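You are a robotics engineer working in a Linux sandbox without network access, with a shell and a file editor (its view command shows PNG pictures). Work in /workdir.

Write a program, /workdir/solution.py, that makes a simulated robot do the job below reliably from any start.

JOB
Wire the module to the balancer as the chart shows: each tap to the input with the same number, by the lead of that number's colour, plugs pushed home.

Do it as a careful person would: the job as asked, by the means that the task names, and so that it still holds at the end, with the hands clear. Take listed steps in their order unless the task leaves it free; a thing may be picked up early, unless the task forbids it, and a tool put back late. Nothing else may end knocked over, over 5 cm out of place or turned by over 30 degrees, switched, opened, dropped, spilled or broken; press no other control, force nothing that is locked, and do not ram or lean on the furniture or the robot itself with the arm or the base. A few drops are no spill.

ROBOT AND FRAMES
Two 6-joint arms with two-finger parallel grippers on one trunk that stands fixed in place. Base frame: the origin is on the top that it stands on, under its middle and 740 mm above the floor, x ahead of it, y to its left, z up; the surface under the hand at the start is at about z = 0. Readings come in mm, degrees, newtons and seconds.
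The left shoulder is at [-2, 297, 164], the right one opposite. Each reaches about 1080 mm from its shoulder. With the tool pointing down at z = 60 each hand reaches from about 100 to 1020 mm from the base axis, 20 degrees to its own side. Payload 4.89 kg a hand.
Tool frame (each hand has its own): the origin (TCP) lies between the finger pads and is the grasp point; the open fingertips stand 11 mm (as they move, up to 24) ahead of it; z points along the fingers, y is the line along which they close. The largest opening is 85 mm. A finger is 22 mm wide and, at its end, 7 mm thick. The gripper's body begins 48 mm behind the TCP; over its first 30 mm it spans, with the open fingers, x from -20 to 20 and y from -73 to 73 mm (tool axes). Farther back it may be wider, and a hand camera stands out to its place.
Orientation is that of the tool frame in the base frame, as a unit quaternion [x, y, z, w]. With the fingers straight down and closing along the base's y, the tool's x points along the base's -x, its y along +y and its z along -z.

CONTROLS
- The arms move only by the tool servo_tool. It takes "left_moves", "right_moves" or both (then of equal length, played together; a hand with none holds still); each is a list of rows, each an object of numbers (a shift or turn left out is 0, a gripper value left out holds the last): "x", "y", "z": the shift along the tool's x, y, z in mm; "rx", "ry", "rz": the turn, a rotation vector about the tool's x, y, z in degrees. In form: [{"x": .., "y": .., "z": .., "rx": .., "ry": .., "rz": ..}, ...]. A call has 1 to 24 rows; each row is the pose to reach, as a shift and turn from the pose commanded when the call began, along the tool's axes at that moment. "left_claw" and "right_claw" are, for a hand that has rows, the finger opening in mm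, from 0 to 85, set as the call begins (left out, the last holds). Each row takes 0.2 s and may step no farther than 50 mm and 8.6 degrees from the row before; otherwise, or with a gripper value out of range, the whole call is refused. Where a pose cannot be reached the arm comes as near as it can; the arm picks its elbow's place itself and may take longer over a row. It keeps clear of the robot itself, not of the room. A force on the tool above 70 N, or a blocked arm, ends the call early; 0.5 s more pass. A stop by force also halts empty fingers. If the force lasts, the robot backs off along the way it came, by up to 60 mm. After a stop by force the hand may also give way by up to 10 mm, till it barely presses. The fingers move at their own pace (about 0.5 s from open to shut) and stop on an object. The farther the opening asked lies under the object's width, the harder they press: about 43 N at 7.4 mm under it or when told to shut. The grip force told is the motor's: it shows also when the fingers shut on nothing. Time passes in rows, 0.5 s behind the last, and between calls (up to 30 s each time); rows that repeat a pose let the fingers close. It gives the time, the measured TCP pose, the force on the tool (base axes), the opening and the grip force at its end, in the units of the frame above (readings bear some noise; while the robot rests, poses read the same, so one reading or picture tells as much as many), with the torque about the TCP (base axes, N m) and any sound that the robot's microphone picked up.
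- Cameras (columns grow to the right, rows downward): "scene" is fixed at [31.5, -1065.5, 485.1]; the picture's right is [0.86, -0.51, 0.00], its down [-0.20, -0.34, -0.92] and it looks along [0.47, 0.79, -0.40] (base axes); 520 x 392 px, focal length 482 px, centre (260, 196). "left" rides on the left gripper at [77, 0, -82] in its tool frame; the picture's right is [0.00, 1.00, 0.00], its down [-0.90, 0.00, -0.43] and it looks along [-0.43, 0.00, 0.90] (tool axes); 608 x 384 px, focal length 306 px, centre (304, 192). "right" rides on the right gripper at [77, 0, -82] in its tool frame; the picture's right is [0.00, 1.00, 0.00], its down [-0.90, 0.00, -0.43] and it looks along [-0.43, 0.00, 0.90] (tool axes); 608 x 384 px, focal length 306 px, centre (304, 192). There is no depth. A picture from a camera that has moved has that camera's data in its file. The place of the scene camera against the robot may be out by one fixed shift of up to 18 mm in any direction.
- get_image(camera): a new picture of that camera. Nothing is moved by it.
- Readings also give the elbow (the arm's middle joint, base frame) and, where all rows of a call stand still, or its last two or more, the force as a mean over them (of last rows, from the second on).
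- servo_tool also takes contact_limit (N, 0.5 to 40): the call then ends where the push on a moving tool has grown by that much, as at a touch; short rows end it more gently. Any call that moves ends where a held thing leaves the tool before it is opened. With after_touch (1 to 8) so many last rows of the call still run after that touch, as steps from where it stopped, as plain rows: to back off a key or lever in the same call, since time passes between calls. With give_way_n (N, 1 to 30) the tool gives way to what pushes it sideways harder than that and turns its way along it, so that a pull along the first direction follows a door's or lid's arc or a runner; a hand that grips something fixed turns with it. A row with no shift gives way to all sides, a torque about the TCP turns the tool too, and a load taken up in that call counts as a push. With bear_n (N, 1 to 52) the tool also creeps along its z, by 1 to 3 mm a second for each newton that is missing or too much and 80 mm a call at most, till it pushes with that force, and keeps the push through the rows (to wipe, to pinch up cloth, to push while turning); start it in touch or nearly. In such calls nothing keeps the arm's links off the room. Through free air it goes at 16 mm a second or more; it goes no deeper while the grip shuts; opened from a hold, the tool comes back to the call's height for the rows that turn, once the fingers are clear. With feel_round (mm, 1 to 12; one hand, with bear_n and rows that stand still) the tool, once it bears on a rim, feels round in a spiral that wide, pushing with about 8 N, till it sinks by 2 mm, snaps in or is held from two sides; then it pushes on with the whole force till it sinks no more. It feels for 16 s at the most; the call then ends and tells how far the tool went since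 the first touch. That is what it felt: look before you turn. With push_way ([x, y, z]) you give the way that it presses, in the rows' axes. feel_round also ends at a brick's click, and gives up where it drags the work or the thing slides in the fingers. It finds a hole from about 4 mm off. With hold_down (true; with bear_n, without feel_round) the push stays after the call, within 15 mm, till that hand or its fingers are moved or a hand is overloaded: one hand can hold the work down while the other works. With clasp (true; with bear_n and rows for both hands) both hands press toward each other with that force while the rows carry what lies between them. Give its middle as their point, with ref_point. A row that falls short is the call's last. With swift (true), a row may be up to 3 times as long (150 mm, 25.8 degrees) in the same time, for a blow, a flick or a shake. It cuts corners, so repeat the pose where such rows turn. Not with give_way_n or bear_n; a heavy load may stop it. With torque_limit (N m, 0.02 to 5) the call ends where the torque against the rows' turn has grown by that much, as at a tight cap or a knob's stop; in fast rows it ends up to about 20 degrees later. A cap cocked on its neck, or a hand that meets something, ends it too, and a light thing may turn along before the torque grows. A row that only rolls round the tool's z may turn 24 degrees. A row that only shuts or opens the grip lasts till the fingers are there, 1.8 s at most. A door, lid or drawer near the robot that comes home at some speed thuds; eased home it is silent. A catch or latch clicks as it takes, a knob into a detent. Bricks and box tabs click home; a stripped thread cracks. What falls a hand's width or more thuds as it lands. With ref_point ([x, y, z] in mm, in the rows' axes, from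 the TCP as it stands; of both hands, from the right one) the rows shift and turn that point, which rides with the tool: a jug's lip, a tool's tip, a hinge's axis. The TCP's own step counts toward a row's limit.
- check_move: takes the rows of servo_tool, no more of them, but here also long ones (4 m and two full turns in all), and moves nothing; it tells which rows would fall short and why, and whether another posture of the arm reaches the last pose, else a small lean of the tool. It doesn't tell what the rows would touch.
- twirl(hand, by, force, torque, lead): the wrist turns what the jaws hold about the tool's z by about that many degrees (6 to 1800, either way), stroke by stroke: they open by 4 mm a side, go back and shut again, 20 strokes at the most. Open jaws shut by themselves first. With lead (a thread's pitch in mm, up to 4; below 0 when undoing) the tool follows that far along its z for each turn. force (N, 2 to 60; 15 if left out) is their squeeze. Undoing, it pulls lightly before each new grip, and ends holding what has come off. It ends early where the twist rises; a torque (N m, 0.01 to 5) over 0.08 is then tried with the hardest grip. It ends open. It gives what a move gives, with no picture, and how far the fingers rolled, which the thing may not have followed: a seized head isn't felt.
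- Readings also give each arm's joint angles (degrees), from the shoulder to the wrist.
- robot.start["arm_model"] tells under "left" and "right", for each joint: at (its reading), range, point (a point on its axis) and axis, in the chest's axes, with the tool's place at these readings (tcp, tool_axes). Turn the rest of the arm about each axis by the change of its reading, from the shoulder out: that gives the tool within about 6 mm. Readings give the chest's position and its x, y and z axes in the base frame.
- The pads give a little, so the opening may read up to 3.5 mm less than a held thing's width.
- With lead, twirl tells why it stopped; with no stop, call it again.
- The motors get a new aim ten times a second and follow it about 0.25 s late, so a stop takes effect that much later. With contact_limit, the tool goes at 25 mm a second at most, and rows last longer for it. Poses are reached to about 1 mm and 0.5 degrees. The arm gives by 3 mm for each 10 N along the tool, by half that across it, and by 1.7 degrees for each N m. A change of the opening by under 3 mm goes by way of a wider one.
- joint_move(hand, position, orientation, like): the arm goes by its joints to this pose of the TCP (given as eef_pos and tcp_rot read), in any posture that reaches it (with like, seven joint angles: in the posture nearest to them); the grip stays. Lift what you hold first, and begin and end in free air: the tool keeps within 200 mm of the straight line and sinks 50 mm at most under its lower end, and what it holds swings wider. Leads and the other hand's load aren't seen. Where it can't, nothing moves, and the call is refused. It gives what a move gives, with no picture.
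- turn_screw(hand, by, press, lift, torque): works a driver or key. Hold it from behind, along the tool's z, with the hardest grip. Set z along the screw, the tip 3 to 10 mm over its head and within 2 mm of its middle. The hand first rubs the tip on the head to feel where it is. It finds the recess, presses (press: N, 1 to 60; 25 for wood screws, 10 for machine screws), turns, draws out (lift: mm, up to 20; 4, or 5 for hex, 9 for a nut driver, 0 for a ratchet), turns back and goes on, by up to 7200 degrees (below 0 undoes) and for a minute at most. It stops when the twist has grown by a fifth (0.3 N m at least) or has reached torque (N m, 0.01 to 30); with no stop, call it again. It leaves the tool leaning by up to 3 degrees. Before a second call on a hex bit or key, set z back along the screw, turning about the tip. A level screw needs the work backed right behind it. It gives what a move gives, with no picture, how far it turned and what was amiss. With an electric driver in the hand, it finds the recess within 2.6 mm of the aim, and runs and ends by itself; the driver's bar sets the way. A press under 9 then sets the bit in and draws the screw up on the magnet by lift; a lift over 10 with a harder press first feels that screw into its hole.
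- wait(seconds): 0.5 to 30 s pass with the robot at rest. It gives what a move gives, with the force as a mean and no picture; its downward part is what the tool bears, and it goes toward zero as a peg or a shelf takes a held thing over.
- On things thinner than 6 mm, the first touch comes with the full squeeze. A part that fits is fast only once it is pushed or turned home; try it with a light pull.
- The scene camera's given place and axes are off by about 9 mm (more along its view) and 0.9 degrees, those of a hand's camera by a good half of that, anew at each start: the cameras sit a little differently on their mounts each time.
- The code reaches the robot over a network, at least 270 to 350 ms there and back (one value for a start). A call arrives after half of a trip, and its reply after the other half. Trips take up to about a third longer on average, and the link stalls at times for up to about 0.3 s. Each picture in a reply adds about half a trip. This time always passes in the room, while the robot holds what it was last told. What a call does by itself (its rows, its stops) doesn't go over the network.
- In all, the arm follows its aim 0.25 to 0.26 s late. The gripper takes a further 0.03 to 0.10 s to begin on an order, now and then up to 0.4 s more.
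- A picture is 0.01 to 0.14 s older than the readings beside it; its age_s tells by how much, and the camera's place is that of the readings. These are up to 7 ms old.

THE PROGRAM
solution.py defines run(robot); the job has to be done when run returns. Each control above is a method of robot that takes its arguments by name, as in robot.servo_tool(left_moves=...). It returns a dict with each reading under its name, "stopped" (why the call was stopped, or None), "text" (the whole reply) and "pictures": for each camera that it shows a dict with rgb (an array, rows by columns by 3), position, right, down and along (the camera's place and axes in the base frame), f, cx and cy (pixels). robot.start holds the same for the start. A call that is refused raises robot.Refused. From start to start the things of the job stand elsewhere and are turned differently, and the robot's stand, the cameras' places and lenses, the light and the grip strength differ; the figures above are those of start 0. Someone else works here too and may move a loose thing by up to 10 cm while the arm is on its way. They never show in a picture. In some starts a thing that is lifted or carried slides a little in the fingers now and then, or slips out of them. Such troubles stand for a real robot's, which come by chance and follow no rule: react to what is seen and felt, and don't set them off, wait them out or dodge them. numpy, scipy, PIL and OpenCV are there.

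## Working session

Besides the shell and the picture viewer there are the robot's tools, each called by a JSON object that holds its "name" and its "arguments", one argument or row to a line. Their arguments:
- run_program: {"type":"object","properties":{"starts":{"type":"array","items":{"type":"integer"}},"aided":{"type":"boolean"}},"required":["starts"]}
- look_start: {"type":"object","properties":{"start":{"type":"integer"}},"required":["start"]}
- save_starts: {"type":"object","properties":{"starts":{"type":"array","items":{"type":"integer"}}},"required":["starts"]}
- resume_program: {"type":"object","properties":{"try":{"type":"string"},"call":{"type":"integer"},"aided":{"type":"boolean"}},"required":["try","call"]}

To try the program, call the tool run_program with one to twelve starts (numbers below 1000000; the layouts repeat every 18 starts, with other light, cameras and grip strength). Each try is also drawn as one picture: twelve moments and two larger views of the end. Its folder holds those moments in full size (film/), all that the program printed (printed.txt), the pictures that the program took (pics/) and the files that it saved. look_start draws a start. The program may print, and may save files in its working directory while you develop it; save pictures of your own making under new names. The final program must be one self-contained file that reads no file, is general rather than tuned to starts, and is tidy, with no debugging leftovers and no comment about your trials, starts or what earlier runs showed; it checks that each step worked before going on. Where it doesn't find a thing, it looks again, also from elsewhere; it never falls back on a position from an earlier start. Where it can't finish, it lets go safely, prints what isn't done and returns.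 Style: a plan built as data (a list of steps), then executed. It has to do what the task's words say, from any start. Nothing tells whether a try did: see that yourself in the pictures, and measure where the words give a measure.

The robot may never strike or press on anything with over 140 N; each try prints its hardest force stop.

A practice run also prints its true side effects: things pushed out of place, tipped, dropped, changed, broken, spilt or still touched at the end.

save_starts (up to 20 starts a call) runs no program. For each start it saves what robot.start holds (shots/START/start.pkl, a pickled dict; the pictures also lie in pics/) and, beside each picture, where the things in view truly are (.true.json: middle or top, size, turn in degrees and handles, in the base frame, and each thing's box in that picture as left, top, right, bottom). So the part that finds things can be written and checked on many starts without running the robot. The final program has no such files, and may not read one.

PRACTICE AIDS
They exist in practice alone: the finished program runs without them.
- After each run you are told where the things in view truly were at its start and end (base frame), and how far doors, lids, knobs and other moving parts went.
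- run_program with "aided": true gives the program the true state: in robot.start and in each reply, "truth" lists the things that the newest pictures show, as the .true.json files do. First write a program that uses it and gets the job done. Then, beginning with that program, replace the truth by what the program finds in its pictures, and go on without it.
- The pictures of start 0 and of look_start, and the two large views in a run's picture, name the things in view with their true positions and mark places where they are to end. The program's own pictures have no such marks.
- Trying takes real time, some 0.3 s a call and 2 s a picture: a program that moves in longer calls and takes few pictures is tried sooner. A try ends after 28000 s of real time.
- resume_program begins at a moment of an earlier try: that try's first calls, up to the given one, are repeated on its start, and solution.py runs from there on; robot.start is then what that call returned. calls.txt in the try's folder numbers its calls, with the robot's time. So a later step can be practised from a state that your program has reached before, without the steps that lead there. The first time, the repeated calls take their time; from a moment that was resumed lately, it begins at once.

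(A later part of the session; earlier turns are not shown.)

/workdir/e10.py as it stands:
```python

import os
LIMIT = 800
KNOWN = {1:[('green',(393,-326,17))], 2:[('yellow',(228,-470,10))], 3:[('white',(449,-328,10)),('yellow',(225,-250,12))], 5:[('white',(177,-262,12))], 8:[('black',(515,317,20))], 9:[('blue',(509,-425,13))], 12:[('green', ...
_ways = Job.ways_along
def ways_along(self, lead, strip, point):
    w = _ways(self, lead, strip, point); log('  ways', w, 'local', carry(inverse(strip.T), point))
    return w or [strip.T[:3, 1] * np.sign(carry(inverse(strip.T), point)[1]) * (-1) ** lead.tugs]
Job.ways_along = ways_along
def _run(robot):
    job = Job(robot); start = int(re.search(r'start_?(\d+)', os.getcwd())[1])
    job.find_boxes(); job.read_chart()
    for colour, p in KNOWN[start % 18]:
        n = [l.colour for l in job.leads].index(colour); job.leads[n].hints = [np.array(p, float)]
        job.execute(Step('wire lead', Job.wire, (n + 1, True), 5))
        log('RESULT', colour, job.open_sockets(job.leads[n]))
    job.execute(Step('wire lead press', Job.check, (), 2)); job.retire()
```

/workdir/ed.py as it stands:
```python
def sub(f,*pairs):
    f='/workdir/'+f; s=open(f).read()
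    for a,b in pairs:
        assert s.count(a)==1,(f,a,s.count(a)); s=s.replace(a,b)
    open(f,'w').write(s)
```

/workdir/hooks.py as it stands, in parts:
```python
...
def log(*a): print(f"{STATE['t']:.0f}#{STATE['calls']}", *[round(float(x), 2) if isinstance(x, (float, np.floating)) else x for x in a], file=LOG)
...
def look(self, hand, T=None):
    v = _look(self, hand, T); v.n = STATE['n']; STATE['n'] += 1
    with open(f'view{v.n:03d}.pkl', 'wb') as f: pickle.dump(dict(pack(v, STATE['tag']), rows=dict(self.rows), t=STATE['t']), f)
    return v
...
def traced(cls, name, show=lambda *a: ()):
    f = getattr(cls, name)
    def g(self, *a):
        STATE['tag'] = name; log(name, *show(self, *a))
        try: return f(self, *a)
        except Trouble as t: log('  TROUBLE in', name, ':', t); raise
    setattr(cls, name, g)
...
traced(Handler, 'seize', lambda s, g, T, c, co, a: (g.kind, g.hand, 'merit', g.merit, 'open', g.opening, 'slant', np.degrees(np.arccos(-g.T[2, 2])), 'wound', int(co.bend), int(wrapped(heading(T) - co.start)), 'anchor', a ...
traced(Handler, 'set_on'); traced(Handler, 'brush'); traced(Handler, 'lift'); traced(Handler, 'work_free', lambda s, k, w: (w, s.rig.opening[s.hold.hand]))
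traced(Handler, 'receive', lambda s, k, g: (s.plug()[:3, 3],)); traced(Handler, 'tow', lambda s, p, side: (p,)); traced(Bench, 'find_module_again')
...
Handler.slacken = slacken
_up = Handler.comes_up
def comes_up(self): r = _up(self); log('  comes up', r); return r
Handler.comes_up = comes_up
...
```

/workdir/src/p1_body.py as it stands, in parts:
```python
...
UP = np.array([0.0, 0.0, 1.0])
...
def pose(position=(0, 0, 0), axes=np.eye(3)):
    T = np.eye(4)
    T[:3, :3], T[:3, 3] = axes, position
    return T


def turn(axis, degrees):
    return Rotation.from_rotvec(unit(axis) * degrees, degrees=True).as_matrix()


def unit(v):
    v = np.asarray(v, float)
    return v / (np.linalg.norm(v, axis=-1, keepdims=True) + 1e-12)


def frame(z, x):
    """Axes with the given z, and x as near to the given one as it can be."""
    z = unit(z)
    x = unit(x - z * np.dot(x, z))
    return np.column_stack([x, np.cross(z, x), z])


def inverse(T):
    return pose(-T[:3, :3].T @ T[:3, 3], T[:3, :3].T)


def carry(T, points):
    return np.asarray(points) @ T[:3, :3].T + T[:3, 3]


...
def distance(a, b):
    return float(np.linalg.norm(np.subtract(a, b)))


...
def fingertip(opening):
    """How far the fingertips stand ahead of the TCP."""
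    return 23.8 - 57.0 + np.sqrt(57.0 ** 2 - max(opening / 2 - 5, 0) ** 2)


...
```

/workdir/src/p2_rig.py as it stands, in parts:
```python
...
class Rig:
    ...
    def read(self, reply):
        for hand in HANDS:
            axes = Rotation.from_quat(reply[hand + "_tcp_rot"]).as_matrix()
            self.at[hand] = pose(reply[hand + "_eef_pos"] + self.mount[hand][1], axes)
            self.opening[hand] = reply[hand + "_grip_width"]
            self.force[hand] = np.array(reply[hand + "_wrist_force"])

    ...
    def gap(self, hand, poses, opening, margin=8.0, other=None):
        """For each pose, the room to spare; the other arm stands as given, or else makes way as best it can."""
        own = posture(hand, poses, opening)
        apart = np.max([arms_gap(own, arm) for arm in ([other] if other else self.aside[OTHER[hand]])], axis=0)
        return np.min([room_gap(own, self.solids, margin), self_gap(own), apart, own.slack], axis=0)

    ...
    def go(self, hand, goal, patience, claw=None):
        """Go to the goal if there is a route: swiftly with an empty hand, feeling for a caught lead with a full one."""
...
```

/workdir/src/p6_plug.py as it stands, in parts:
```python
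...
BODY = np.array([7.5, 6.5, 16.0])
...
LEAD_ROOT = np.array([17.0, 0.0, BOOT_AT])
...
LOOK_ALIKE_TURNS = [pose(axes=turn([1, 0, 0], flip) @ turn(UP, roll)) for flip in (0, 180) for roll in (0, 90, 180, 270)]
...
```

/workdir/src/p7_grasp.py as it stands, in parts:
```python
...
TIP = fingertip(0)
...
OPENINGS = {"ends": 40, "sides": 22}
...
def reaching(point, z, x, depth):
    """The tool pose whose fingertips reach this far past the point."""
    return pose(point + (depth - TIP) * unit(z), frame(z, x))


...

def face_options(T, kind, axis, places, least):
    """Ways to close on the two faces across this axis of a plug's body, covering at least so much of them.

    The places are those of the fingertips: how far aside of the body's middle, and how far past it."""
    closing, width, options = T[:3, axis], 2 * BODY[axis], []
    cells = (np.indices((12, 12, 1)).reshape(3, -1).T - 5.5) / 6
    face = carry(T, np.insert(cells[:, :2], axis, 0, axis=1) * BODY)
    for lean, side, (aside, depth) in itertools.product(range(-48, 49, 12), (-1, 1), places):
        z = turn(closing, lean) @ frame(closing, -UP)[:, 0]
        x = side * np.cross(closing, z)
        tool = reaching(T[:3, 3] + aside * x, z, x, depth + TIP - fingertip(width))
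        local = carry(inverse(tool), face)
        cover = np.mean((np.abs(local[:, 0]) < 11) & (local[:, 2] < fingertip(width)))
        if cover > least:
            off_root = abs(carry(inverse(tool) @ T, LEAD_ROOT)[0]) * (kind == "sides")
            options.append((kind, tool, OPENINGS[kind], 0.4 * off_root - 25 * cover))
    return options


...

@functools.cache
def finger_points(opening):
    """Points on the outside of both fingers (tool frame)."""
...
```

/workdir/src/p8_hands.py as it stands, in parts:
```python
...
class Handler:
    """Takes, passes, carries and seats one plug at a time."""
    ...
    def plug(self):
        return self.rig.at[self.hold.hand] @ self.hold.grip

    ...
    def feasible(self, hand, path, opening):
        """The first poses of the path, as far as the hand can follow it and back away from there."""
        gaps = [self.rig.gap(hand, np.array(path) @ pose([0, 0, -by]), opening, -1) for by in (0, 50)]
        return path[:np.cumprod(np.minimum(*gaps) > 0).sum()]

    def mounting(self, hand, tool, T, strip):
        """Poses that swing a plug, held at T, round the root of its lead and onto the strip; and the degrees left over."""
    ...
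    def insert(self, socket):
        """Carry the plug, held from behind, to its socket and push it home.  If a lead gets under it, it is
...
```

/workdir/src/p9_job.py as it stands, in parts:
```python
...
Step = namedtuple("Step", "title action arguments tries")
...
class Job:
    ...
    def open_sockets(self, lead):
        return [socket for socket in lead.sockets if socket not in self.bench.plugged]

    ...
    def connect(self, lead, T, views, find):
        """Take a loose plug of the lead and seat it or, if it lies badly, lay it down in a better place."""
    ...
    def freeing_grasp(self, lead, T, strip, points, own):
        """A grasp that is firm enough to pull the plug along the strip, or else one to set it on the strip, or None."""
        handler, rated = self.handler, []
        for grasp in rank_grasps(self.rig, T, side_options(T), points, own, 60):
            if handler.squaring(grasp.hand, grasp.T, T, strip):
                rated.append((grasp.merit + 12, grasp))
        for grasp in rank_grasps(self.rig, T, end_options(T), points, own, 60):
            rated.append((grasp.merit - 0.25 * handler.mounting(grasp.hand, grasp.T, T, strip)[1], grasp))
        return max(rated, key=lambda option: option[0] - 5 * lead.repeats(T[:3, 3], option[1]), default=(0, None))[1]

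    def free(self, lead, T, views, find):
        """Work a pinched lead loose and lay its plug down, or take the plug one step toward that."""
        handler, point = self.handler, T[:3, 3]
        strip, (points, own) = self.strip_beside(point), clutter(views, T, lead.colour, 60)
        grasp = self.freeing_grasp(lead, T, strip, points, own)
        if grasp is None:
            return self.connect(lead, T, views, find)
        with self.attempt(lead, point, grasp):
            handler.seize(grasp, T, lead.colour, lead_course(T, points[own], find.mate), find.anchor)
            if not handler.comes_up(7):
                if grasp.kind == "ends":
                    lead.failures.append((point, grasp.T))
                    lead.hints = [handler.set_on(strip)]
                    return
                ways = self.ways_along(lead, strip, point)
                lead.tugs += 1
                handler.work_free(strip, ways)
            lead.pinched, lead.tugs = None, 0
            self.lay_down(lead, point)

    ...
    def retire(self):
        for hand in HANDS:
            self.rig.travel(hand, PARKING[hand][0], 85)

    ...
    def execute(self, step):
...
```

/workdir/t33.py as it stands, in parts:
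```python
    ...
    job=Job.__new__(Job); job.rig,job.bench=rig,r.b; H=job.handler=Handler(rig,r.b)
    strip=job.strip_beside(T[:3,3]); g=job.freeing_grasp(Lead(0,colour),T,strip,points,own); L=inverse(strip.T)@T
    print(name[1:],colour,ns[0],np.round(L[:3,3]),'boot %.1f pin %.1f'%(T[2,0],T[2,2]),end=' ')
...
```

```bash
cd /workdir && python3 - <<'E'
from ed import sub
p='/workdir/src/p7_grasp.py'; s=open(p).read()
a=s.index('def face_options('); b=s.index('@functools.cache\ndef finger_points')
s=s[:a]+'''def face_options(T, kind, closing, middle, places, least):
    """Ways to close on two opposite faces of a plug's body, covering at least so much of each.

    The places are those of the fingertips: how far aside of the middle, and how far past it."""
    axis, options = np.abs(closing @ T[:3, :3]).argmax(), []
    cells, tip = (np.indices((12, 12)).reshape(2, -1).T - 5.5) / 6, fingertip(2 * BODY[axis])
    faces = carry(T, [np.insert(cells, axis, side, axis=1) * BODY for side in (-1, 1)])
    for lean, side, (aside, depth) in itertools.product(range(-48, 49, 12), (-1, 1), places):
        z = turn(closing, lean) @ frame(closing, -UP)[:, 0]
        x = side * np.cross(closing, z)
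        tool = reaching(middle + aside * x, z, x, depth + TIP - tip)
        local = carry(inverse(tool), faces)
        cover = np.mean((np.abs(local[..., 0]) < 11) & (local[..., 2] < tip), axis=1).min()
        if cover > least:
            off_root = abs(carry(inverse(tool) @ T, LEAD_ROOT)[0]) * (kind == "sides")
            options.append((kind, tool, OPENINGS[kind], 0.4 * off_root - 25 * cover + 60 * (1 - abs(closing @ T[:3, axis]))))
    return options


def end_options(T):
    """Ways to take a plug's body by its two ends, with one finger above its pin or beside it."""
    places = [(aside, -2.3) for aside in (0, -4, 4, -7, 7)] + list(itertools.product((-14, 14), (3, 7)))
    closings = [unit(T[:3, 2] * [1, 1, level]) for level in ((1, 0.5, 0) if -0.55 < T[2, 2] < -0.15 else (1,))]
    return [option for closing in closings for option in face_options(T, "ends", closing, carry(T, UP * BODY), places, 0.2)]


def side_options(T):
    """Ways to take a plug's body deep between the fingers by its narrow sides."""
    return face_options(T, "sides", T[:3, 1], T[:3, 3], list(itertools.product((0, -4, 4), range(4, 17, 2))), 0.52)


'''+s[b:]
open(p,'w').write(s)
sub('src/p8_hands.py',('''        gaps = [self.rig.gap(hand, np.array(path) @ pose([0, 0, -by]), opening, -1) for by in (0, 50)]
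        return path[:np.cumprod(np.minimum(*gaps) > 0).sum()]
''','''        poses = np.array(path)
        gaps = np.minimum(*(self.rig.gap(hand, poses @ pose([0, 0, -by]), opening, -1) for by in (0, 50)))
        return path[:np.cumprod((gaps > 0) & (poses[:, 2, 2] < -0.4)).sum()]
'''))
sub('src/p9_job.py',('''        grasp = self.freeing_grasp(lead, T, strip, points, own)
        if grasp is None:
            return self.connect(lead, T, views, find)
''','''        fitted, T = T, min((T @ roll for roll in LOOK_ALIKE_TURNS[:4]), key=lambda T: max(strip.gap(carry(T, LEAD_ROOT)), 5))
        grasp = self.freeing_grasp(lead, T, strip, points, own)
        if grasp is None:
            return self.connect(lead, fitted, views, find)
'''))
sub('t33.py',("g=job.freeing_grasp(","T=min((T @ roll for roll in LOOK_ALIKE_TURNS[:4]), key=lambda T: max(strip.gap(carry(T, LEAD_ROOT)), 5)); g=job.freeing_grasp("))
E
python3 t33.py
```

```text
17_start1 green 14 [-34.   6.   3.] boot 0.3 pin -0.4 ends r -11 z [ 0.2 -0.  -1. ] at -8 18 left 15 body gap 0.8 end [-22.   5.  24.] -0.9 1.0 0.9s
17_start37 green 14 [-35.   6.   3.] boot 0.2 pin -0.4 ends r -7 z [ 0.  0. -1.] at -14 9 left 25 body gap 0.6 end [-24.   5.  23.] -0.8 1.0 0.7s
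17_start2 yellow 14 [-32.   9.  -2.] boot 0.3 pin 0.1 ends r 10 z [-0.4 -0.1 -0.9] at -14 16 left 54 body gap -0.6 end [-32.   9.  13.] -0.4 1.0 0.4s
17_start38 yellow 14 [-33.   9.  -2.] boot 0.3 pin 0.1 ends r 10 z [-0.4 -0.2 -0.9] at -14 16 left 52 body gap 0.1 end [-32.  10.  13.] -0.4 1.0 0.9s
17_start3 white 14 [-30. -47.  -2.] boot 0.4 pin 0.1 ends r -1 z [ 0.4  0.1 -0.9] at -4 25 left 16 body gap -1.1 end [-25. -47.  22.] -0.9 1.0 1.0s
17_start3 yellow 40 [-34.  31.  -1.] boot 0.2 pin 0.3 ends r -2 z [ 0.3 -0.4 -0.9] at -4 25 left 8 body gap -2.6 end [-22.  29.  22.] -0.9 1.0 0.8s
17_start21 white 14 [-31. -47.  -2.] boot 0.4 pin 0.1 ends r -2 z [ 0.4  0.1 -0.9] at -4 25 left 8 body gap -0.8 end [-22. -47.  23.] -0.9 1.0 0.8s
17_start21 yellow 40 [-34.  31.  -1.] boot 0.2 pin 0.3 ends r -3 z [ 0.1 -0.4 -0.9] at -7 25 left 8 body gap -2.8 end [-22.  29.  22.] -0.9 1.0 0.8s
17_start5 white 15 [-32. -33.  -1.] boot 0.2 pin 0.1 ends l 2 z [ 0.2 -0.1 -1. ] at 4 25 left 16 body gap -0.4 end [-24. -34.  22.] -0.9 -1.0 0.5s
17_start23 white 14 [-32. -33.  -1.] boot 0.2 pin 0.1 ends l 2 z [ 0.2 -0.1 -1. ] at 4 25 left 17 body gap -0.2 end [-24. -34.  22.] -0.9 -1.0 0.5s
17_start9 blue 14 [ 30. -46.  -1.] boot 0.3 pin -0.1 ends r 10 z [-0.6  0.1 -0.8] at 4 25 left 23 body gap -0.6 end [ 23. -46.  21.] -0.8 1.0 0.6s
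17_start45 blue 14 [ 30. -46.   0.] boot 0.3 pin -0.1 ends r 9 z [-0.6  0.1 -0.8] at 0 25 left 22 body gap -0.5 end [ 23. -46.  21.] -0.8 1.0 0.5s
15_start8 black 155 [36. 38.  8.] boot -0.0 pin -0.3 ends l 10 z [-0.4  0.3 -0.9] at 4 25 left -0 body gap 1.8 end [19. 40. 25.] -1.0 1.0 1.2s
15_start12 green 145 [-32.  79.   3.] boot 0.2 pin -0.0 ends r -8 z [-0.7  0.3 -0.7] at -14 16 left 73 body gap 3.2 end [-33.  79.   8.] -0.0 0.9 0.3s
24_start2 yellow 21 [-33.   9.   0.] boot 0.1 pin -0.1 none
24_start2 yellow 26 [-32.   9.   1.] boot 0.1 pin -0.2 ends r 9 z [-0.2  0.2 -1. ] at -14 20 left 30 body gap -0.5 end [-26.  10.  21.] -0.7 1.0 0.5s
24_start2 yellow 46 [-32.   8.   3.] boot 0.2 pin -0.4 ends r 7 z [-0.2  0.1 -1. ] at -13 17 left 31 body gap -0.7 end [-25.   9.  21.] -0.7 1.0 0.4s
24_start5 white 22 [-33. -31.   0.] boot 0.2 pin 0.3 ends l -17 z [ 0.3 -0.4 -0.9] at -4 25 left -0 body gap -0.9 end [-21. -33.  23.] -1.0 1.0 0.7s
24_start5 white 52 [-33. -31.   0.] boot 0.1 pin 0.4 ends r -15 z [ 0.3 -0.4 -0.8] at -4 25 left -0 body gap -1.5 end [-21. -34.  23.] -1.0 1.0 0.8s
24_start5 white 84 [-33. -31.   8.] boot -0.2 pin 0.4 ends r -3 z [-0.1 -0.4 -0.9] at -4 25 left -0 body gap -1.8 end [-21. -34.  24.] -1.0 1.0 1.4s
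24_start9 blue 23 [ 32. -44.  13.] boot -0.3 pin -0.2 ends r 11 z [-0.4  0.2 -0.9] at 0 25 left -0 body gap 2.4 end [ 18. -44.  24.] -1.0 1.0 1.4s
24_start9 blue 28 [ 18. -39.  23.] boot -0.8 pin 0.1 sides r 13 z [-0.6 -0.2 -0.8] at -4 20 left 0 body gap 1.4 end [ 25. -53.  28.] -1.0 1.0 1.1s
24_start9 blue 33 [ 17. -39.  23.] boot -0.9 pin 0.1 sides r 14 z [-0.5 -0.1 -0.9] at -4 18 left 0 body gap 0.7 end [ 27. -51.  26.] -1.0 1.0 1.8s
24_start3 white 21 [-27. -47.  16.] boot -0.7 pin 0.2 sides l 15 z [ 0.7 -0.  -0.7] at -4 16 left 0 body gap -2.2 end [-27. -38.  22.] -1.0 -1.0 3.6s
24_start3 white 54 [-30. -42.  21.] boot -0.4 pin -0.3 ends r 10 z [ 0.2 -0.2 -1. ] at -1 22 left -0 body gap 1.7 end [-17. -45.  29.] -1.0 1.0 1.3s
24_start3 yellow 74 [-34.  32.  -0.] boot 0.3 pin 0.3 ends r 11 z [ 0.3 -0.4 -0.9] at -4 25 left 7 body gap -2.7 end [-22.  30.  22.] -0.9 1.0 0.9s
24_start8 black 30 [37. 38.  9.] boot -0.2 pin -0.3 ends l -3 z [-0.3  0.4 -0.9] at 4 25 left -0 body gap 1.0 end [20. 41. 25.] -1.0 1.0 1.3s
24_start8 black 35 [28. 35. 28.] boot -0.7 pin -0.7 sides l 23 z [-0.2  0.1 -1. ] at -0 10 left 0 body gap 4.7 end [28. 35. 29.] -0.7 -0.9 2.0s
24_start1 green 45 [-36.   1.   6.] boot 0.2 pin -0.5 ends r -7 z [ 0.  0. -1.] at -4 17 left 25 body gap 1.8 end [-24.   2.  23.] -0.8 1.0 1.1s
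```

```bash
cd /workdir && python3 - <<'E'
from ed import sub
sub('src/p9_job.py',("side_options(T), points, own, 60):","side_options(T), points, own)[:60]:"),("end_options(T), points, own, 60):","end_options(T), points, own, 500)[:150]:"))
sub('hooks.py',("def comes_up(self): r = _up(self); log('  comes up', r); return r","def comes_up(self, f): r = _up(self, f); log('  comes up', r, 'w', self.rig.opening[self.hold.hand]); return r"),
("traced(Handler, 'set_on'); ",""),
("_up = Handler.comes_up\n","""_set_on = Handler.set_on
def set_on(self, strip):
    h = self.hold.hand; log('set_on left over', self.mounting(h, self.rig.aim[h], self.plug(), strip)[1]); self.bench.look(h); go = self.let_go
    def let_go(w): log('  mounted', carry(inverse(strip.T), self.plug()[:3, 3]), 'F', self.rig.force[h], 'w', self.rig.opening[h], 'view', self.bench.look(h).n); go(w)
    self.let_go = let_go
    try: return _set_on(self, strip)
    finally: del self.let_go
Handler.set_on = set_on
_up = Handler.comes_up
"""))
sub('e10.py',("Job.wire, (n + 1, True), 5)","Job.wire, (n + 1, True), 4)"),("LIMIT = 800","LIMIT = 620"),("    job.execute(Step('wire lead press', Job.check, (), 2)); job.retire()","    job.retire()"),
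("def _run(robot):","""class Freed(Exception): pass
_lay = Job.lay_down
def lay_down(self, lead, origin):
    _lay(self, lead, origin)
    if lead.pinched is None and STATE.get('freeing'): raise Freed
Job.lay_down = lay_down
_free = Job.free
def free(self, *a):
    STATE['freeing'] = True
    try: return _free(self, *a)
    finally: STATE['freeing'] = False
Job.free = free
_cands = Job.candidates
def candidates(self, lead, views):
    c = _cands(self, lead, views); return sorted(c, key=lambda f: distance(f.point, STATE['p']) > 75)
Job.candidates = candidates
def _run(robot):"""),
("        job.execute(Step('wire lead', Job.wire, (n + 1, True), 4))\n        log('RESULT', colour, job.open_sockets(job.leads[n]))","        STATE['p'] = p\n        try: job.execute(Step('wire lead', Job.wire, (n + 1, True), 4)); log('RESULT', colour, 'NOT freed')\n        except Freed: log('RESULT', colour, 'FREED')"))
E
python3 t33.py | grep "start2 \|start38\|start12\|start1 "; python3 build.py hooks.py e10.py
```

```text
17_start1 green 14 [-34.   6.   3.] boot 0.3 pin -0.4 ends r -11 z [ 0.2 -0.  -1. ] at -8 18 left 15 body gap 0.8 end [-22.   5.  24.] -0.9 1.0 1.0s
17_start2 yellow 14 [-32.   9.  -2.] boot 0.3 pin 0.1 ends r 10 z [-0.4 -0.1 -0.9] at -14 16 left 54 body gap -0.6 end [-32.   9.  13.] -0.4 1.0 0.4s
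17_start38 yellow 14 [-33.   9.  -2.] boot 0.3 pin 0.1 ends r 10 z [-0.4 -0.2 -0.9] at -14 16 left 52 body gap 0.1 end [-32.  10.  13.] -0.4 1.0 0.4s
15_start12 green 145 [-32.  79.   3.] boot 0.2 pin -0.0 ends r -8 z [-0.7  0.3 -0.7] at -14 16 left 73 body gap 3.2 end [-33.  79.   8.] -0.0 0.9 0.3s
24_start2 yellow 21 [-33.   9.   0.] boot 0.1 pin -0.1 none
24_start2 yellow 26 [-32.   9.   1.] boot 0.1 pin -0.2 ends r 9 z [-0.2  0.2 -1. ] at -14 20 left 30 body gap -0.5 end [-26.  10.  21.] -0.7 1.0 0.4s
24_start2 yellow 46 [-32.   8.   3.] boot 0.2 pin -0.4 ends r 7 z [-0.2  0.1 -1. ] at -13 17 left 31 body gap -0.7 end [-25.   9.  21.] -0.7 1.0 0.3s
24_start1 green 45 [-36.   1.   6.] boot 0.2 pin -0.5 ends r -7 z [ 0.  0. -1.] at -4 17 left 25 body gap 1.8 end [-24.   2.  23.] -0.8 1.0 0.9s
```

```bash
cd /workdir && ls && wc -l src/*.py solution.py && cat e10.py
```

```text
ba0.py
ba1.py
build.py
calib0.pkl
cur
cv.py
cw.py
dv.py
e1.py
e10.py
e2.py
e3.py
e4.py
e5.py
e6.py
e7.py
e8.py
e9.py
ed.py
exp_base.py
fake.py
fits.pkl
hooks.py
hv.py
kin0.py
layouts.pkl
lg.py
lib.py
mont.py
pics
rect.py
runs
shots
snags.pkl
solution.py
src
src_v1
src_v2
src_v3
start0
t1.py
t10.py
t11.py
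t12.py
t13.py
t2.py
t20.py
t21.py
t22.py
t23.py
t24.py
t25.py
t26.py
t27.py
t28.py
t3.py
t30.py
t31.py
t32.py
t33.py
t4.py
t4b.py
t5.py
t6.py
t7.py
t8.py
t9.py
v
vs.py
   287 src/p1_body.py
   261 src/p2_rig.py
   174 src/p3_view.py
   107 src/p4_paint.py
   312 src/p5_bench.py
   181 src/p6_plug.py
   198 src/p7_grasp.py
   484 src/p8_hands.py
   332 src/p9_job.py
  2489 solution.py
  4825 total

import os
LIMIT = 620
KNOWN = {1:[('green',(393,-326,17))], 2:[('yellow',(228,-470,10))], 3:[('white',(449,-328,10)),('yellow',(225,-250,12))], 5:[('white',(177,-262,12))], 8:[('black',(515,317,20))], 9:[('blue',(509,-425,13))], 12:[('green',(447,-1,15))]}
_ways = Job.ways_along
def ways_along(self, lead, strip, point):
    w = _ways(self, lead, strip, point); log('  ways', w, 'local', carry(inverse(strip.T), point))
    return w or [strip.T[:3, 1] * np.sign(carry(inverse(strip.T), point)[1]) * (-1) ** lead.tugs]
Job.ways_along = ways_along
class Freed(Exception): pass
_lay = Job.lay_down
def lay_down(self, lead, origin):
    _lay(self, lead, origin)
    if lead.pinched is None and STATE.get('freeing'): raise Freed
Job.lay_down = lay_down
_free = Job.free
def free(self, *a):
    STATE['freeing'] = True
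    try: return _free(self, *a)
    finally: STATE['freeing'] = False
Job.free = free
_cands = Job.candidates
def candidates(self, lead, views):
    c = _cands(self, lead, views); return sorted(c, key=lambda f: distance(f.point, STATE['p']) > 75)
Job.candidates = candidates
def _run(robot):
    job = Job(robot); start = int(re.search(r'start_?(\d+)', os.getcwd())[1])
    job.find_boxes(); job.read_chart()
    for colour, p in KNOWN[start % 18]:
        n = [l.colour for l in job.leads].index(colour); job.leads[n].hints = [np.array(p, float)]
        STATE['p'] = p
        try: job.execute(Step('wire lead', Job.wire, (n + 1, True), 4)); log('RESULT', colour, 'NOT freed')
        except Freed: log('RESULT', colour, 'FREED')
    job.retire()
```

{"name": "run_program", "arguments": {
  "starts": [1,2,3,5,8,9,12]
}}

```text
start 1: the program ran to its end; ended at 222 s after 116 calls; force stops 0; side effects: none; picture: runs/025_start1/film.png
truly, at the start (base frame, mm): black lead middle [288.0, 301.0, 16.0]; black plug middle [430.0, 251.0, 31.0], turned 90.0 degrees; black plug middle [164.0, 235.0, 7.0], turned 8.0 degrees; brown lead middle [287.0, 331.0, 15.0]; brown plug middle [430.0, 293.0, 31.0], turned 90.0 degrees; red lead middle [269.0, 188.0, 10.0]; red plug middle [356.0, 199.0, 7.0], turned 41.0 degrees; red plug middle [151.0, 150.0, 7.0], turned -149.0 degrees; orange lead middle [298.0, 238.0, 12.0]; orange plug middle [430.0, 209.0, 31.0], turned 90.0 degrees; orange plug middle [185.0, 183.0, 31.0], turned 57.0 degrees; yellow lead middle [377.0, -319.0, 19.0]; yellow plug middle [501.0, -306.0, 7.0], turned 117.0 degrees; yellow plug middle [210.0, -309.0, 31.0], turned 90.0 degrees; green lead middle [318.0, -304.0, 11.0];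 green plug middle [397.0, -316.0, 12.0], turned -63.0 degrees
truly, at the end (base frame, mm): black lead middle [288.0, 301.0, 16.0]; black plug middle [430.0, 251.0, 31.0], turned 90.0 degrees; black plug middle [164.0, 235.0, 7.0], turned 8.0 degrees; brown lead middle [287.0, 331.0, 15.0]; brown plug middle [430.0, 293.0, 31.0], turned 90.0 degrees; brown plug middle [150.0, 283.0, 8.0], turned 55.0 degrees; red lead middle [269.0, 188.0, 10.0]; red plug middle [356.0, 199.0, 7.0], turned 41.0 degrees; red plug middle [151.0, 150.0, 7.0], turned -149.0 degrees; orange lead middle [298.0, 238.0, 12.0]; orange plug middle [430.0, 209.0, 31.0], turned 90.0 degrees; orange plug middle [185.0, 183.0, 31.0], turned 57.0 degrees; yellow lead middle [376.0, -320.0, 19.0]; yellow plug middle [501.0, -307.0, 7.0], turned 159.0 degrees; yellow plug middle [211.0, -309.0, 31.0], turned 89.0 degrees; green lead middle [320.0, -300.0, 16.0]

start 2: the program ran to its end; ended at 213 s after 111 calls; force stops 0; side effects: none; picture: runs/025_start2/film.png
truly, at the start (base frame, mm): black lead middle [402.0, 141.0, 15.0]; black plug middle [530.0, 90.0, 7.0], turned 61.0 degrees; black plug middle [236.0, 93.0, 31.0], turned 129.0 degrees; brown lead middle [255.0, 162.0, 5.0]; brown plug middle [373.0, 85.0, 10.0], turned 92.0 degrees; brown plug middle [103.0, 160.0, 7.0], turned -22.0 degrees; red lead middle [407.0, 64.0, 13.0]; red plug middle [538.0, -7.0, 8.0], turned 161.0 degrees; red plug middle [303.0, 39.0, 7.0], turned 160.0 degrees; orange lead middle [314.0, 104.0, 19.0]; orange plug middle [480.0, 59.0, 31.0], turned 90.0 degrees; orange plug middle [215.0, 50.0, 12.0], turned -87.0 degrees; yellow lead middle [413.0, -466.0, 24.0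]; yellow plug middle [543.0, -459.0, 7.0], turned 5.0 degrees; green lead middle [275.0, -349.0, 42.0]; blue lead middle [329.0, -660.0, 5.0]
truly, at the end (base frame, mm): black lead middle [402.0, 141.0, 15.0]; black plug middle [530.0, 90.0, 7.0], turned 61.0 degrees; black plug middle [236.0, 93.0, 31.0], turned 129.0 degrees; brown lead middle [255.0, 162.0, 5.0]; brown plug middle [373.0, 85.0, 10.0], turned 92.0 degrees; brown plug middle [103.0, 160.0, 7.0], turned -22.0 degrees; red lead middle [407.0, 64.0, 13.0]; red plug middle [538.0, -7.0, 8.0], turned 161.0 degrees; red plug middle [303.0, 39.0, 7.0], turned 160.0 degrees; orange lead middle [314.0, 104.0, 19.0]; orange plug middle [480.0, 59.0, 31.0], turned 90.0 degrees; orange plug middle [215.0, 50.0, 12.0], turned -87.0 degrees; yellow lead middle [412.0, -459.0, 22.0]; yellow plug middle [539.0, -456.0, 7.0], turned 170.0 degrees; green lead middle [275.0, -349.0, 42.0]; green plug middle [326.0, -285.0, 8.0], turned -173.0 degrees

start 3: the program ran to its end; ended at 450 s after 185 calls; force stops 0; side effects: none; picture: runs/025_start3/film.png
truly, at the start (base frame, mm): black lead middle [446.0, 332.0, 22.0]; black plug middle [564.0, 306.0, 7.0], turned -160.0 degrees; black plug middle [260.0, 301.0, 31.0], turned 90.0 degrees; brown lead middle [403.0, 402.0, 8.0]; brown plug middle [485.0, 419.0, 8.0], turned 7.0 degrees; red lead middle [424.0, 182.0, 4.0]; red plug middle [487.0, 171.0, 10.0], turned -26.0 degrees; red plug middle [343.0, 79.0, 7.0], turned 68.0 degrees; orange lead middle [401.0, 321.0, 15.0]; orange plug middle [545.0, 285.0, 7.0], turned -176.0 degrees; orange plug middle [260.0, 259.0, 31.0], turned 89.0 degrees; yellow lead middle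 [406.0, -256.0, 21.0]; yellow plug middle [531.0, -272.0, 7.0], turned -167.0 degrees; yellow plug middle [223.0, -257.0, 14.0], turned -60.0 degrees; green lead middle [377.0, -213.0, 21.0]; green plug middle [541.0, -188.0, 8.0], turned -133.0 degrees
truly, at the end (base frame, mm): black plug middle [564.0, 306.0, 7.0], turned -160.0 degrees; red lead middle [424.0, 182.0, 4.0]; red plug middle [343.0, 79.0, 7.0], turned 68.0 degrees; orange lead middle [401.0, 321.0, 15.0]; orange plug middle [545.0, 285.0, 7.0], turned -176.0 degrees; orange plug middle [260.0, 259.0, 31.0], turned 89.0 degrees; yellow lead middle [406.0, -258.0, 22.0]; yellow plug middle [530.0, -272.0, 7.0], turned 171.0 degrees; yellow plug middle [223.0, -257.0, 15.0], turned -67.0 degrees; green lead middle [377.0, -213.0, 21.0]; green plug middle [541.0, -188.0, 8.0], turned -133.0 degrees; green plug middle [248.0, -154.0, 8.0], turned -3.0 degrees; blue lead middle [365.0, -421.0, 6.0]; blue plug middle [526.0, -434.0, 7.0], turned -24.0 degrees; blue plug middle [232.0, -403.0, 7.0], turned -136.0 degrees; white lead middle [320.0, -289.0, 20.0]

start 5: the program ran to its end; ended at 289 s after 132 calls; force stops 0; side effects: none; picture: runs/025_start5/film.png
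truly, at the start (base frame, mm): black lead middle [320.0, 410.0, 12.0]; black plug middle [430.0, 351.0, 31.0], turned 90.0 degrees; black plug middle [210.0, 351.0, 31.0], turned 90.0 degrees; brown lead middle [383.0, 424.0, 10.0]; brown plug middle [490.0, 370.0, 7.0], turned -149.0 degrees; brown plug middle [210.0, 393.0, 31.0], turned 90.0 degrees; red lead middle [367.0, 302.0, 18.0]; red plug middle [359.0, 233.0, 8.0], turned -35.0 degrees; red plug middle [263.0, 280.0, 7.0], turned 25.0 degrees; orange lead middle [370.0, 322.0, 18.0]; orange plug middle [504.0, 297.0, 7.0], turned -111.0 degrees; orange plug middle [210.0, 309.0, 31.0], turned 90.0 degrees; yellow lead middle [271.0, -248.0, 21.0]; yellow plug middle [430.0, -209.0, 31.0], turned 90.0 degrees; yellow plug middle [131.0, -208.0, 7.0], turned -20.0 degrees; green lead middle [272.0, -205.0, 20.0]
truly, at the end (base frame, mm): black lead middle [320.0, 410.0, 12.0]; black plug middle [430.0, 351.0, 31.0], turned 90.0 degrees; black plug middle [210.0, 351.0, 31.0], turned 90.0 degrees; brown lead middle [383.0, 424.0, 10.0]; brown plug middle [490.0, 370.0, 7.0], turned -149.0 degrees; brown plug middle [210.0, 393.0, 31.0], turned 90.0 degrees; red lead middle [367.0, 302.0, 18.0]; red plug middle [359.0, 233.0, 8.0], turned -35.0 degrees; red plug middle [263.0, 280.0, 7.0], turned 25.0 degrees; orange lead middle [370.0, 322.0, 18.0]; orange plug middle [504.0, 297.0, 7.0], turned -111.0 degrees; orange plug middle [210.0, 309.0, 31.0], turned 90.0 degrees; yellow lead middle [268.0, -259.0, 19.0]; yellow plug middle [430.0, -209.0, 31.0], turned 90.0 degrees; yellow plug middle [119.0, -228.0, 7.0], turned 140.0 degrees; green lead middle [272.0, -205.0, 20.0]

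start 8: the program ran to its end; ended at 248 s after 118 calls; force stops 0; side effects: none; picture: runs/025_start8/film.png
truly, at the start (base frame, mm): black lead middle [384.0, 354.0, 13.0]; black plug middle [516.0, 309.0, 17.0], turned 27.0 degrees; black plug middle [260.0, 301.0, 31.0], turned 90.0 degrees; brown lead middle [366.0, 348.0, 12.0]; brown plug middle [482.0, 400.0, 9.0], turned -32.0 degrees; brown plug middle [186.0, 292.0, 8.0], turned 9.0 degrees; red lead middle [434.0, 221.0, 11.0]; red plug middle [530.0, 183.0, 7.0], turned -115.0 degrees; red plug middle [392.0, 196.0, 7.0], turned 104.0 degrees; orange lead middle [395.0, 260.0, 24.0]; orange plug middle [543.0, 282.0, 7.0], turned -169.0 degrees; orange plug middle [228.0, 237.0, 25.0], turned 0.0 degrees; yellow lead middle [418.0, -312.0, 23.0]; yellow plug middle [543.0, -281.0, 7.0], turned -149.0 degrees; yellow plug middle [260.0, -259.0, 31.0], turned 90.0 degrees; green lead middle [437.0, -207.0, 29.0]
truly, at the end (base frame, mm): black lead middle [384.0, 354.0, 13.0]; black plug middle [516.0, 310.0, 18.0], turned 50.0 degrees; black plug middle [260.0, 301.0, 31.0], turned 90.0 degrees; brown lead middle [366.0, 348.0, 12.0]; brown plug middle [482.0, 400.0, 8.0], turned -33.0 degrees; brown plug middle [186.0, 292.0, 8.0], turned 9.0 degrees; red lead middle [434.0, 221.0, 11.0]; red plug middle [530.0, 183.0, 7.0], turned -115.0 degrees; red plug middle [392.0, 196.0, 7.0], turned 104.0 degrees; orange lead middle [396.0, 277.0, 23.0]; orange plug middle [540.0, 288.0, 7.0], turned 149.0 degrees; orange plug middle [231.0, 241.0, 25.0], turned 13.0 degrees; yellow lead middle [418.0, -312.0, 23.0]; yellow plug middle [543.0, -281.0, 7.0], turned -149.0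 degrees; yellow plug middle [260.0, -259.0, 31.0], turned 90.0 degrees; green lead middle [437.0, -207.0, 29.0]

start 9: the program ran to its end; ended at 197 s after 112 calls; force stops 0; side effects: none; picture: runs/025_start9/film.png
truly, at the start (base frame, mm): black lead middle [336.0, 245.0, 16.0]; black plug middle [480.0, 201.0, 31.0], turned 90.0 degrees; black plug middle [191.0, 181.0, 8.0], turned 30.0 degrees; brown lead middle [247.0, 227.0, 16.0]; brown plug middle [363.0, 125.0, 10.0], turned 128.0 degrees; brown plug middle [116.0, 279.0, 7.0], turned -80.0 degrees; red lead middle [359.0, 116.0, 24.0]; red plug middle [523.0, 122.0, 8.0], turned 126.0 degrees; orange lead middle [370.0, 218.0, 12.0]; orange plug middle [480.0, 159.0, 31.0], turned 90.0 degrees; orange plug middle [260.0, 159.0, 31.0], turned 90.0 degrees; yellow lead middle [370.0, -418.0, 12.0]; yellow plug middle [480.0, -359.0, 31.0], turned 90.0 degrees; yellow plug middle [260.0, -359.0, 31.0], turned 90.0 degrees; green lead middle [416.0, -284.0, 18.0]; green plug middle [568.0, -338.0, 7.0], turned 108.0 degrees
truly, at the end (base frame, mm): black lead middle [336.0, 245.0, 16.0]; black plug middle [480.0, 201.0, 31.0], turned 90.0 degrees; black plug middle [191.0, 181.0, 8.0], turned 30.0 degrees; brown lead middle [247.0, 227.0, 16.0]; brown plug middle [363.0, 125.0, 10.0], turned 128.0 degrees; red lead middle [359.0, 116.0, 24.0]; red plug middle [523.0, 122.0, 8.0], turned 126.0 degrees; orange lead middle [370.0, 218.0, 12.0]; orange plug middle [480.0, 159.0, 31.0], turned 90.0 degrees; orange plug middle [260.0, 159.0, 31.0], turned 90.0 degrees; yellow lead middle [370.0, -418.0, 12.0]; yellow plug middle [480.0, -359.0, 31.0], turned 90.0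 degrees; yellow plug middle [260.0, -359.0, 31.0], turned 90.0 degrees; green lead middle [416.0, -284.0, 18.0]; green plug middle [568.0, -338.0, 7.0], turned 108.0 degrees; green plug middle [316.0, -262.0, 7.0], turned -39.0 degrees

start 12: the program ran to its end; ended at 217 s after 117 calls; force stops 1, the hardest at 70 N; side effects: none; picture: runs/025_start12/film.png
truly, at the start (base frame, mm): black lead middle [298.0, 507.0, 17.0]; black plug middle [480.0, 501.0, 31.0], turned 90.0 degrees; brown lead middle [354.0, 637.0, 5.0]; brown plug middle [526.0, 622.0, 7.0], turned 152.0 degrees; brown plug middle [211.0, 621.0, 7.0], turned -74.0 degrees; red lead middle [301.0, 458.0, 12.0]; red plug middle [371.0, 375.0, 7.0], turned 145.0 degrees; orange lead middle [311.0, 468.0, 21.0]; orange plug middle [480.0, 459.0, 31.0], turned 90.0 degrees; orange plug middle [214.0, 466.0, 9.0], turned -91.0 degrees; yellow lead middle [314.0, -86.0, 22.0]; yellow plug middle [480.0, -59.0, 31.0], turned 90.0 degrees; yellow plug middle [184.0, -62.0, 7.0], turned 83.0 degrees; green lead middle [333.0, 35.0, 23.0]; green plug middle [451.0, 8.0, 16.0], turned -36.0 degrees; green plug middle [192.0, 76.0, 7.0], turned 91.0 degrees
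truly, at the end (base frame, mm): black lead middle [298.0, 507.0, 17.0]; black plug middle [480.0, 501.0, 31.0], turned 90.0 degrees; brown lead middle [354.0, 637.0, 5.0]; brown plug middle [526.0, 622.0, 7.0], turned 152.0 degrees; red lead middle [301.0, 458.0, 12.0]; red plug middle [371.0, 375.0, 7.0], turned 145.0 degrees; red plug middle [176.0, 407.0, 7.0], turned 4.0 degrees; orange lead middle [311.0, 468.0, 21.0]; orange plug middle [480.0, 459.0, 31.0], turned 90.0 degrees; orange plug middle [214.0, 466.0, 9.0], turned -91.0 degrees; yellow lead middle [314.0, -86.0, 22.0]; yellow plug middle [480.0, -59.0, 31.0], turned 90.0 degrees; green lead middle [330.0, 23.0, 26.0]; green plug middle [454.0, 11.0, 16.0], turned -62.0 degrees; green plug middle [193.0, 77.0, 9.0], turned -78.0 degrees; blue lead middle [323.0, -235.0, 3.0]
```

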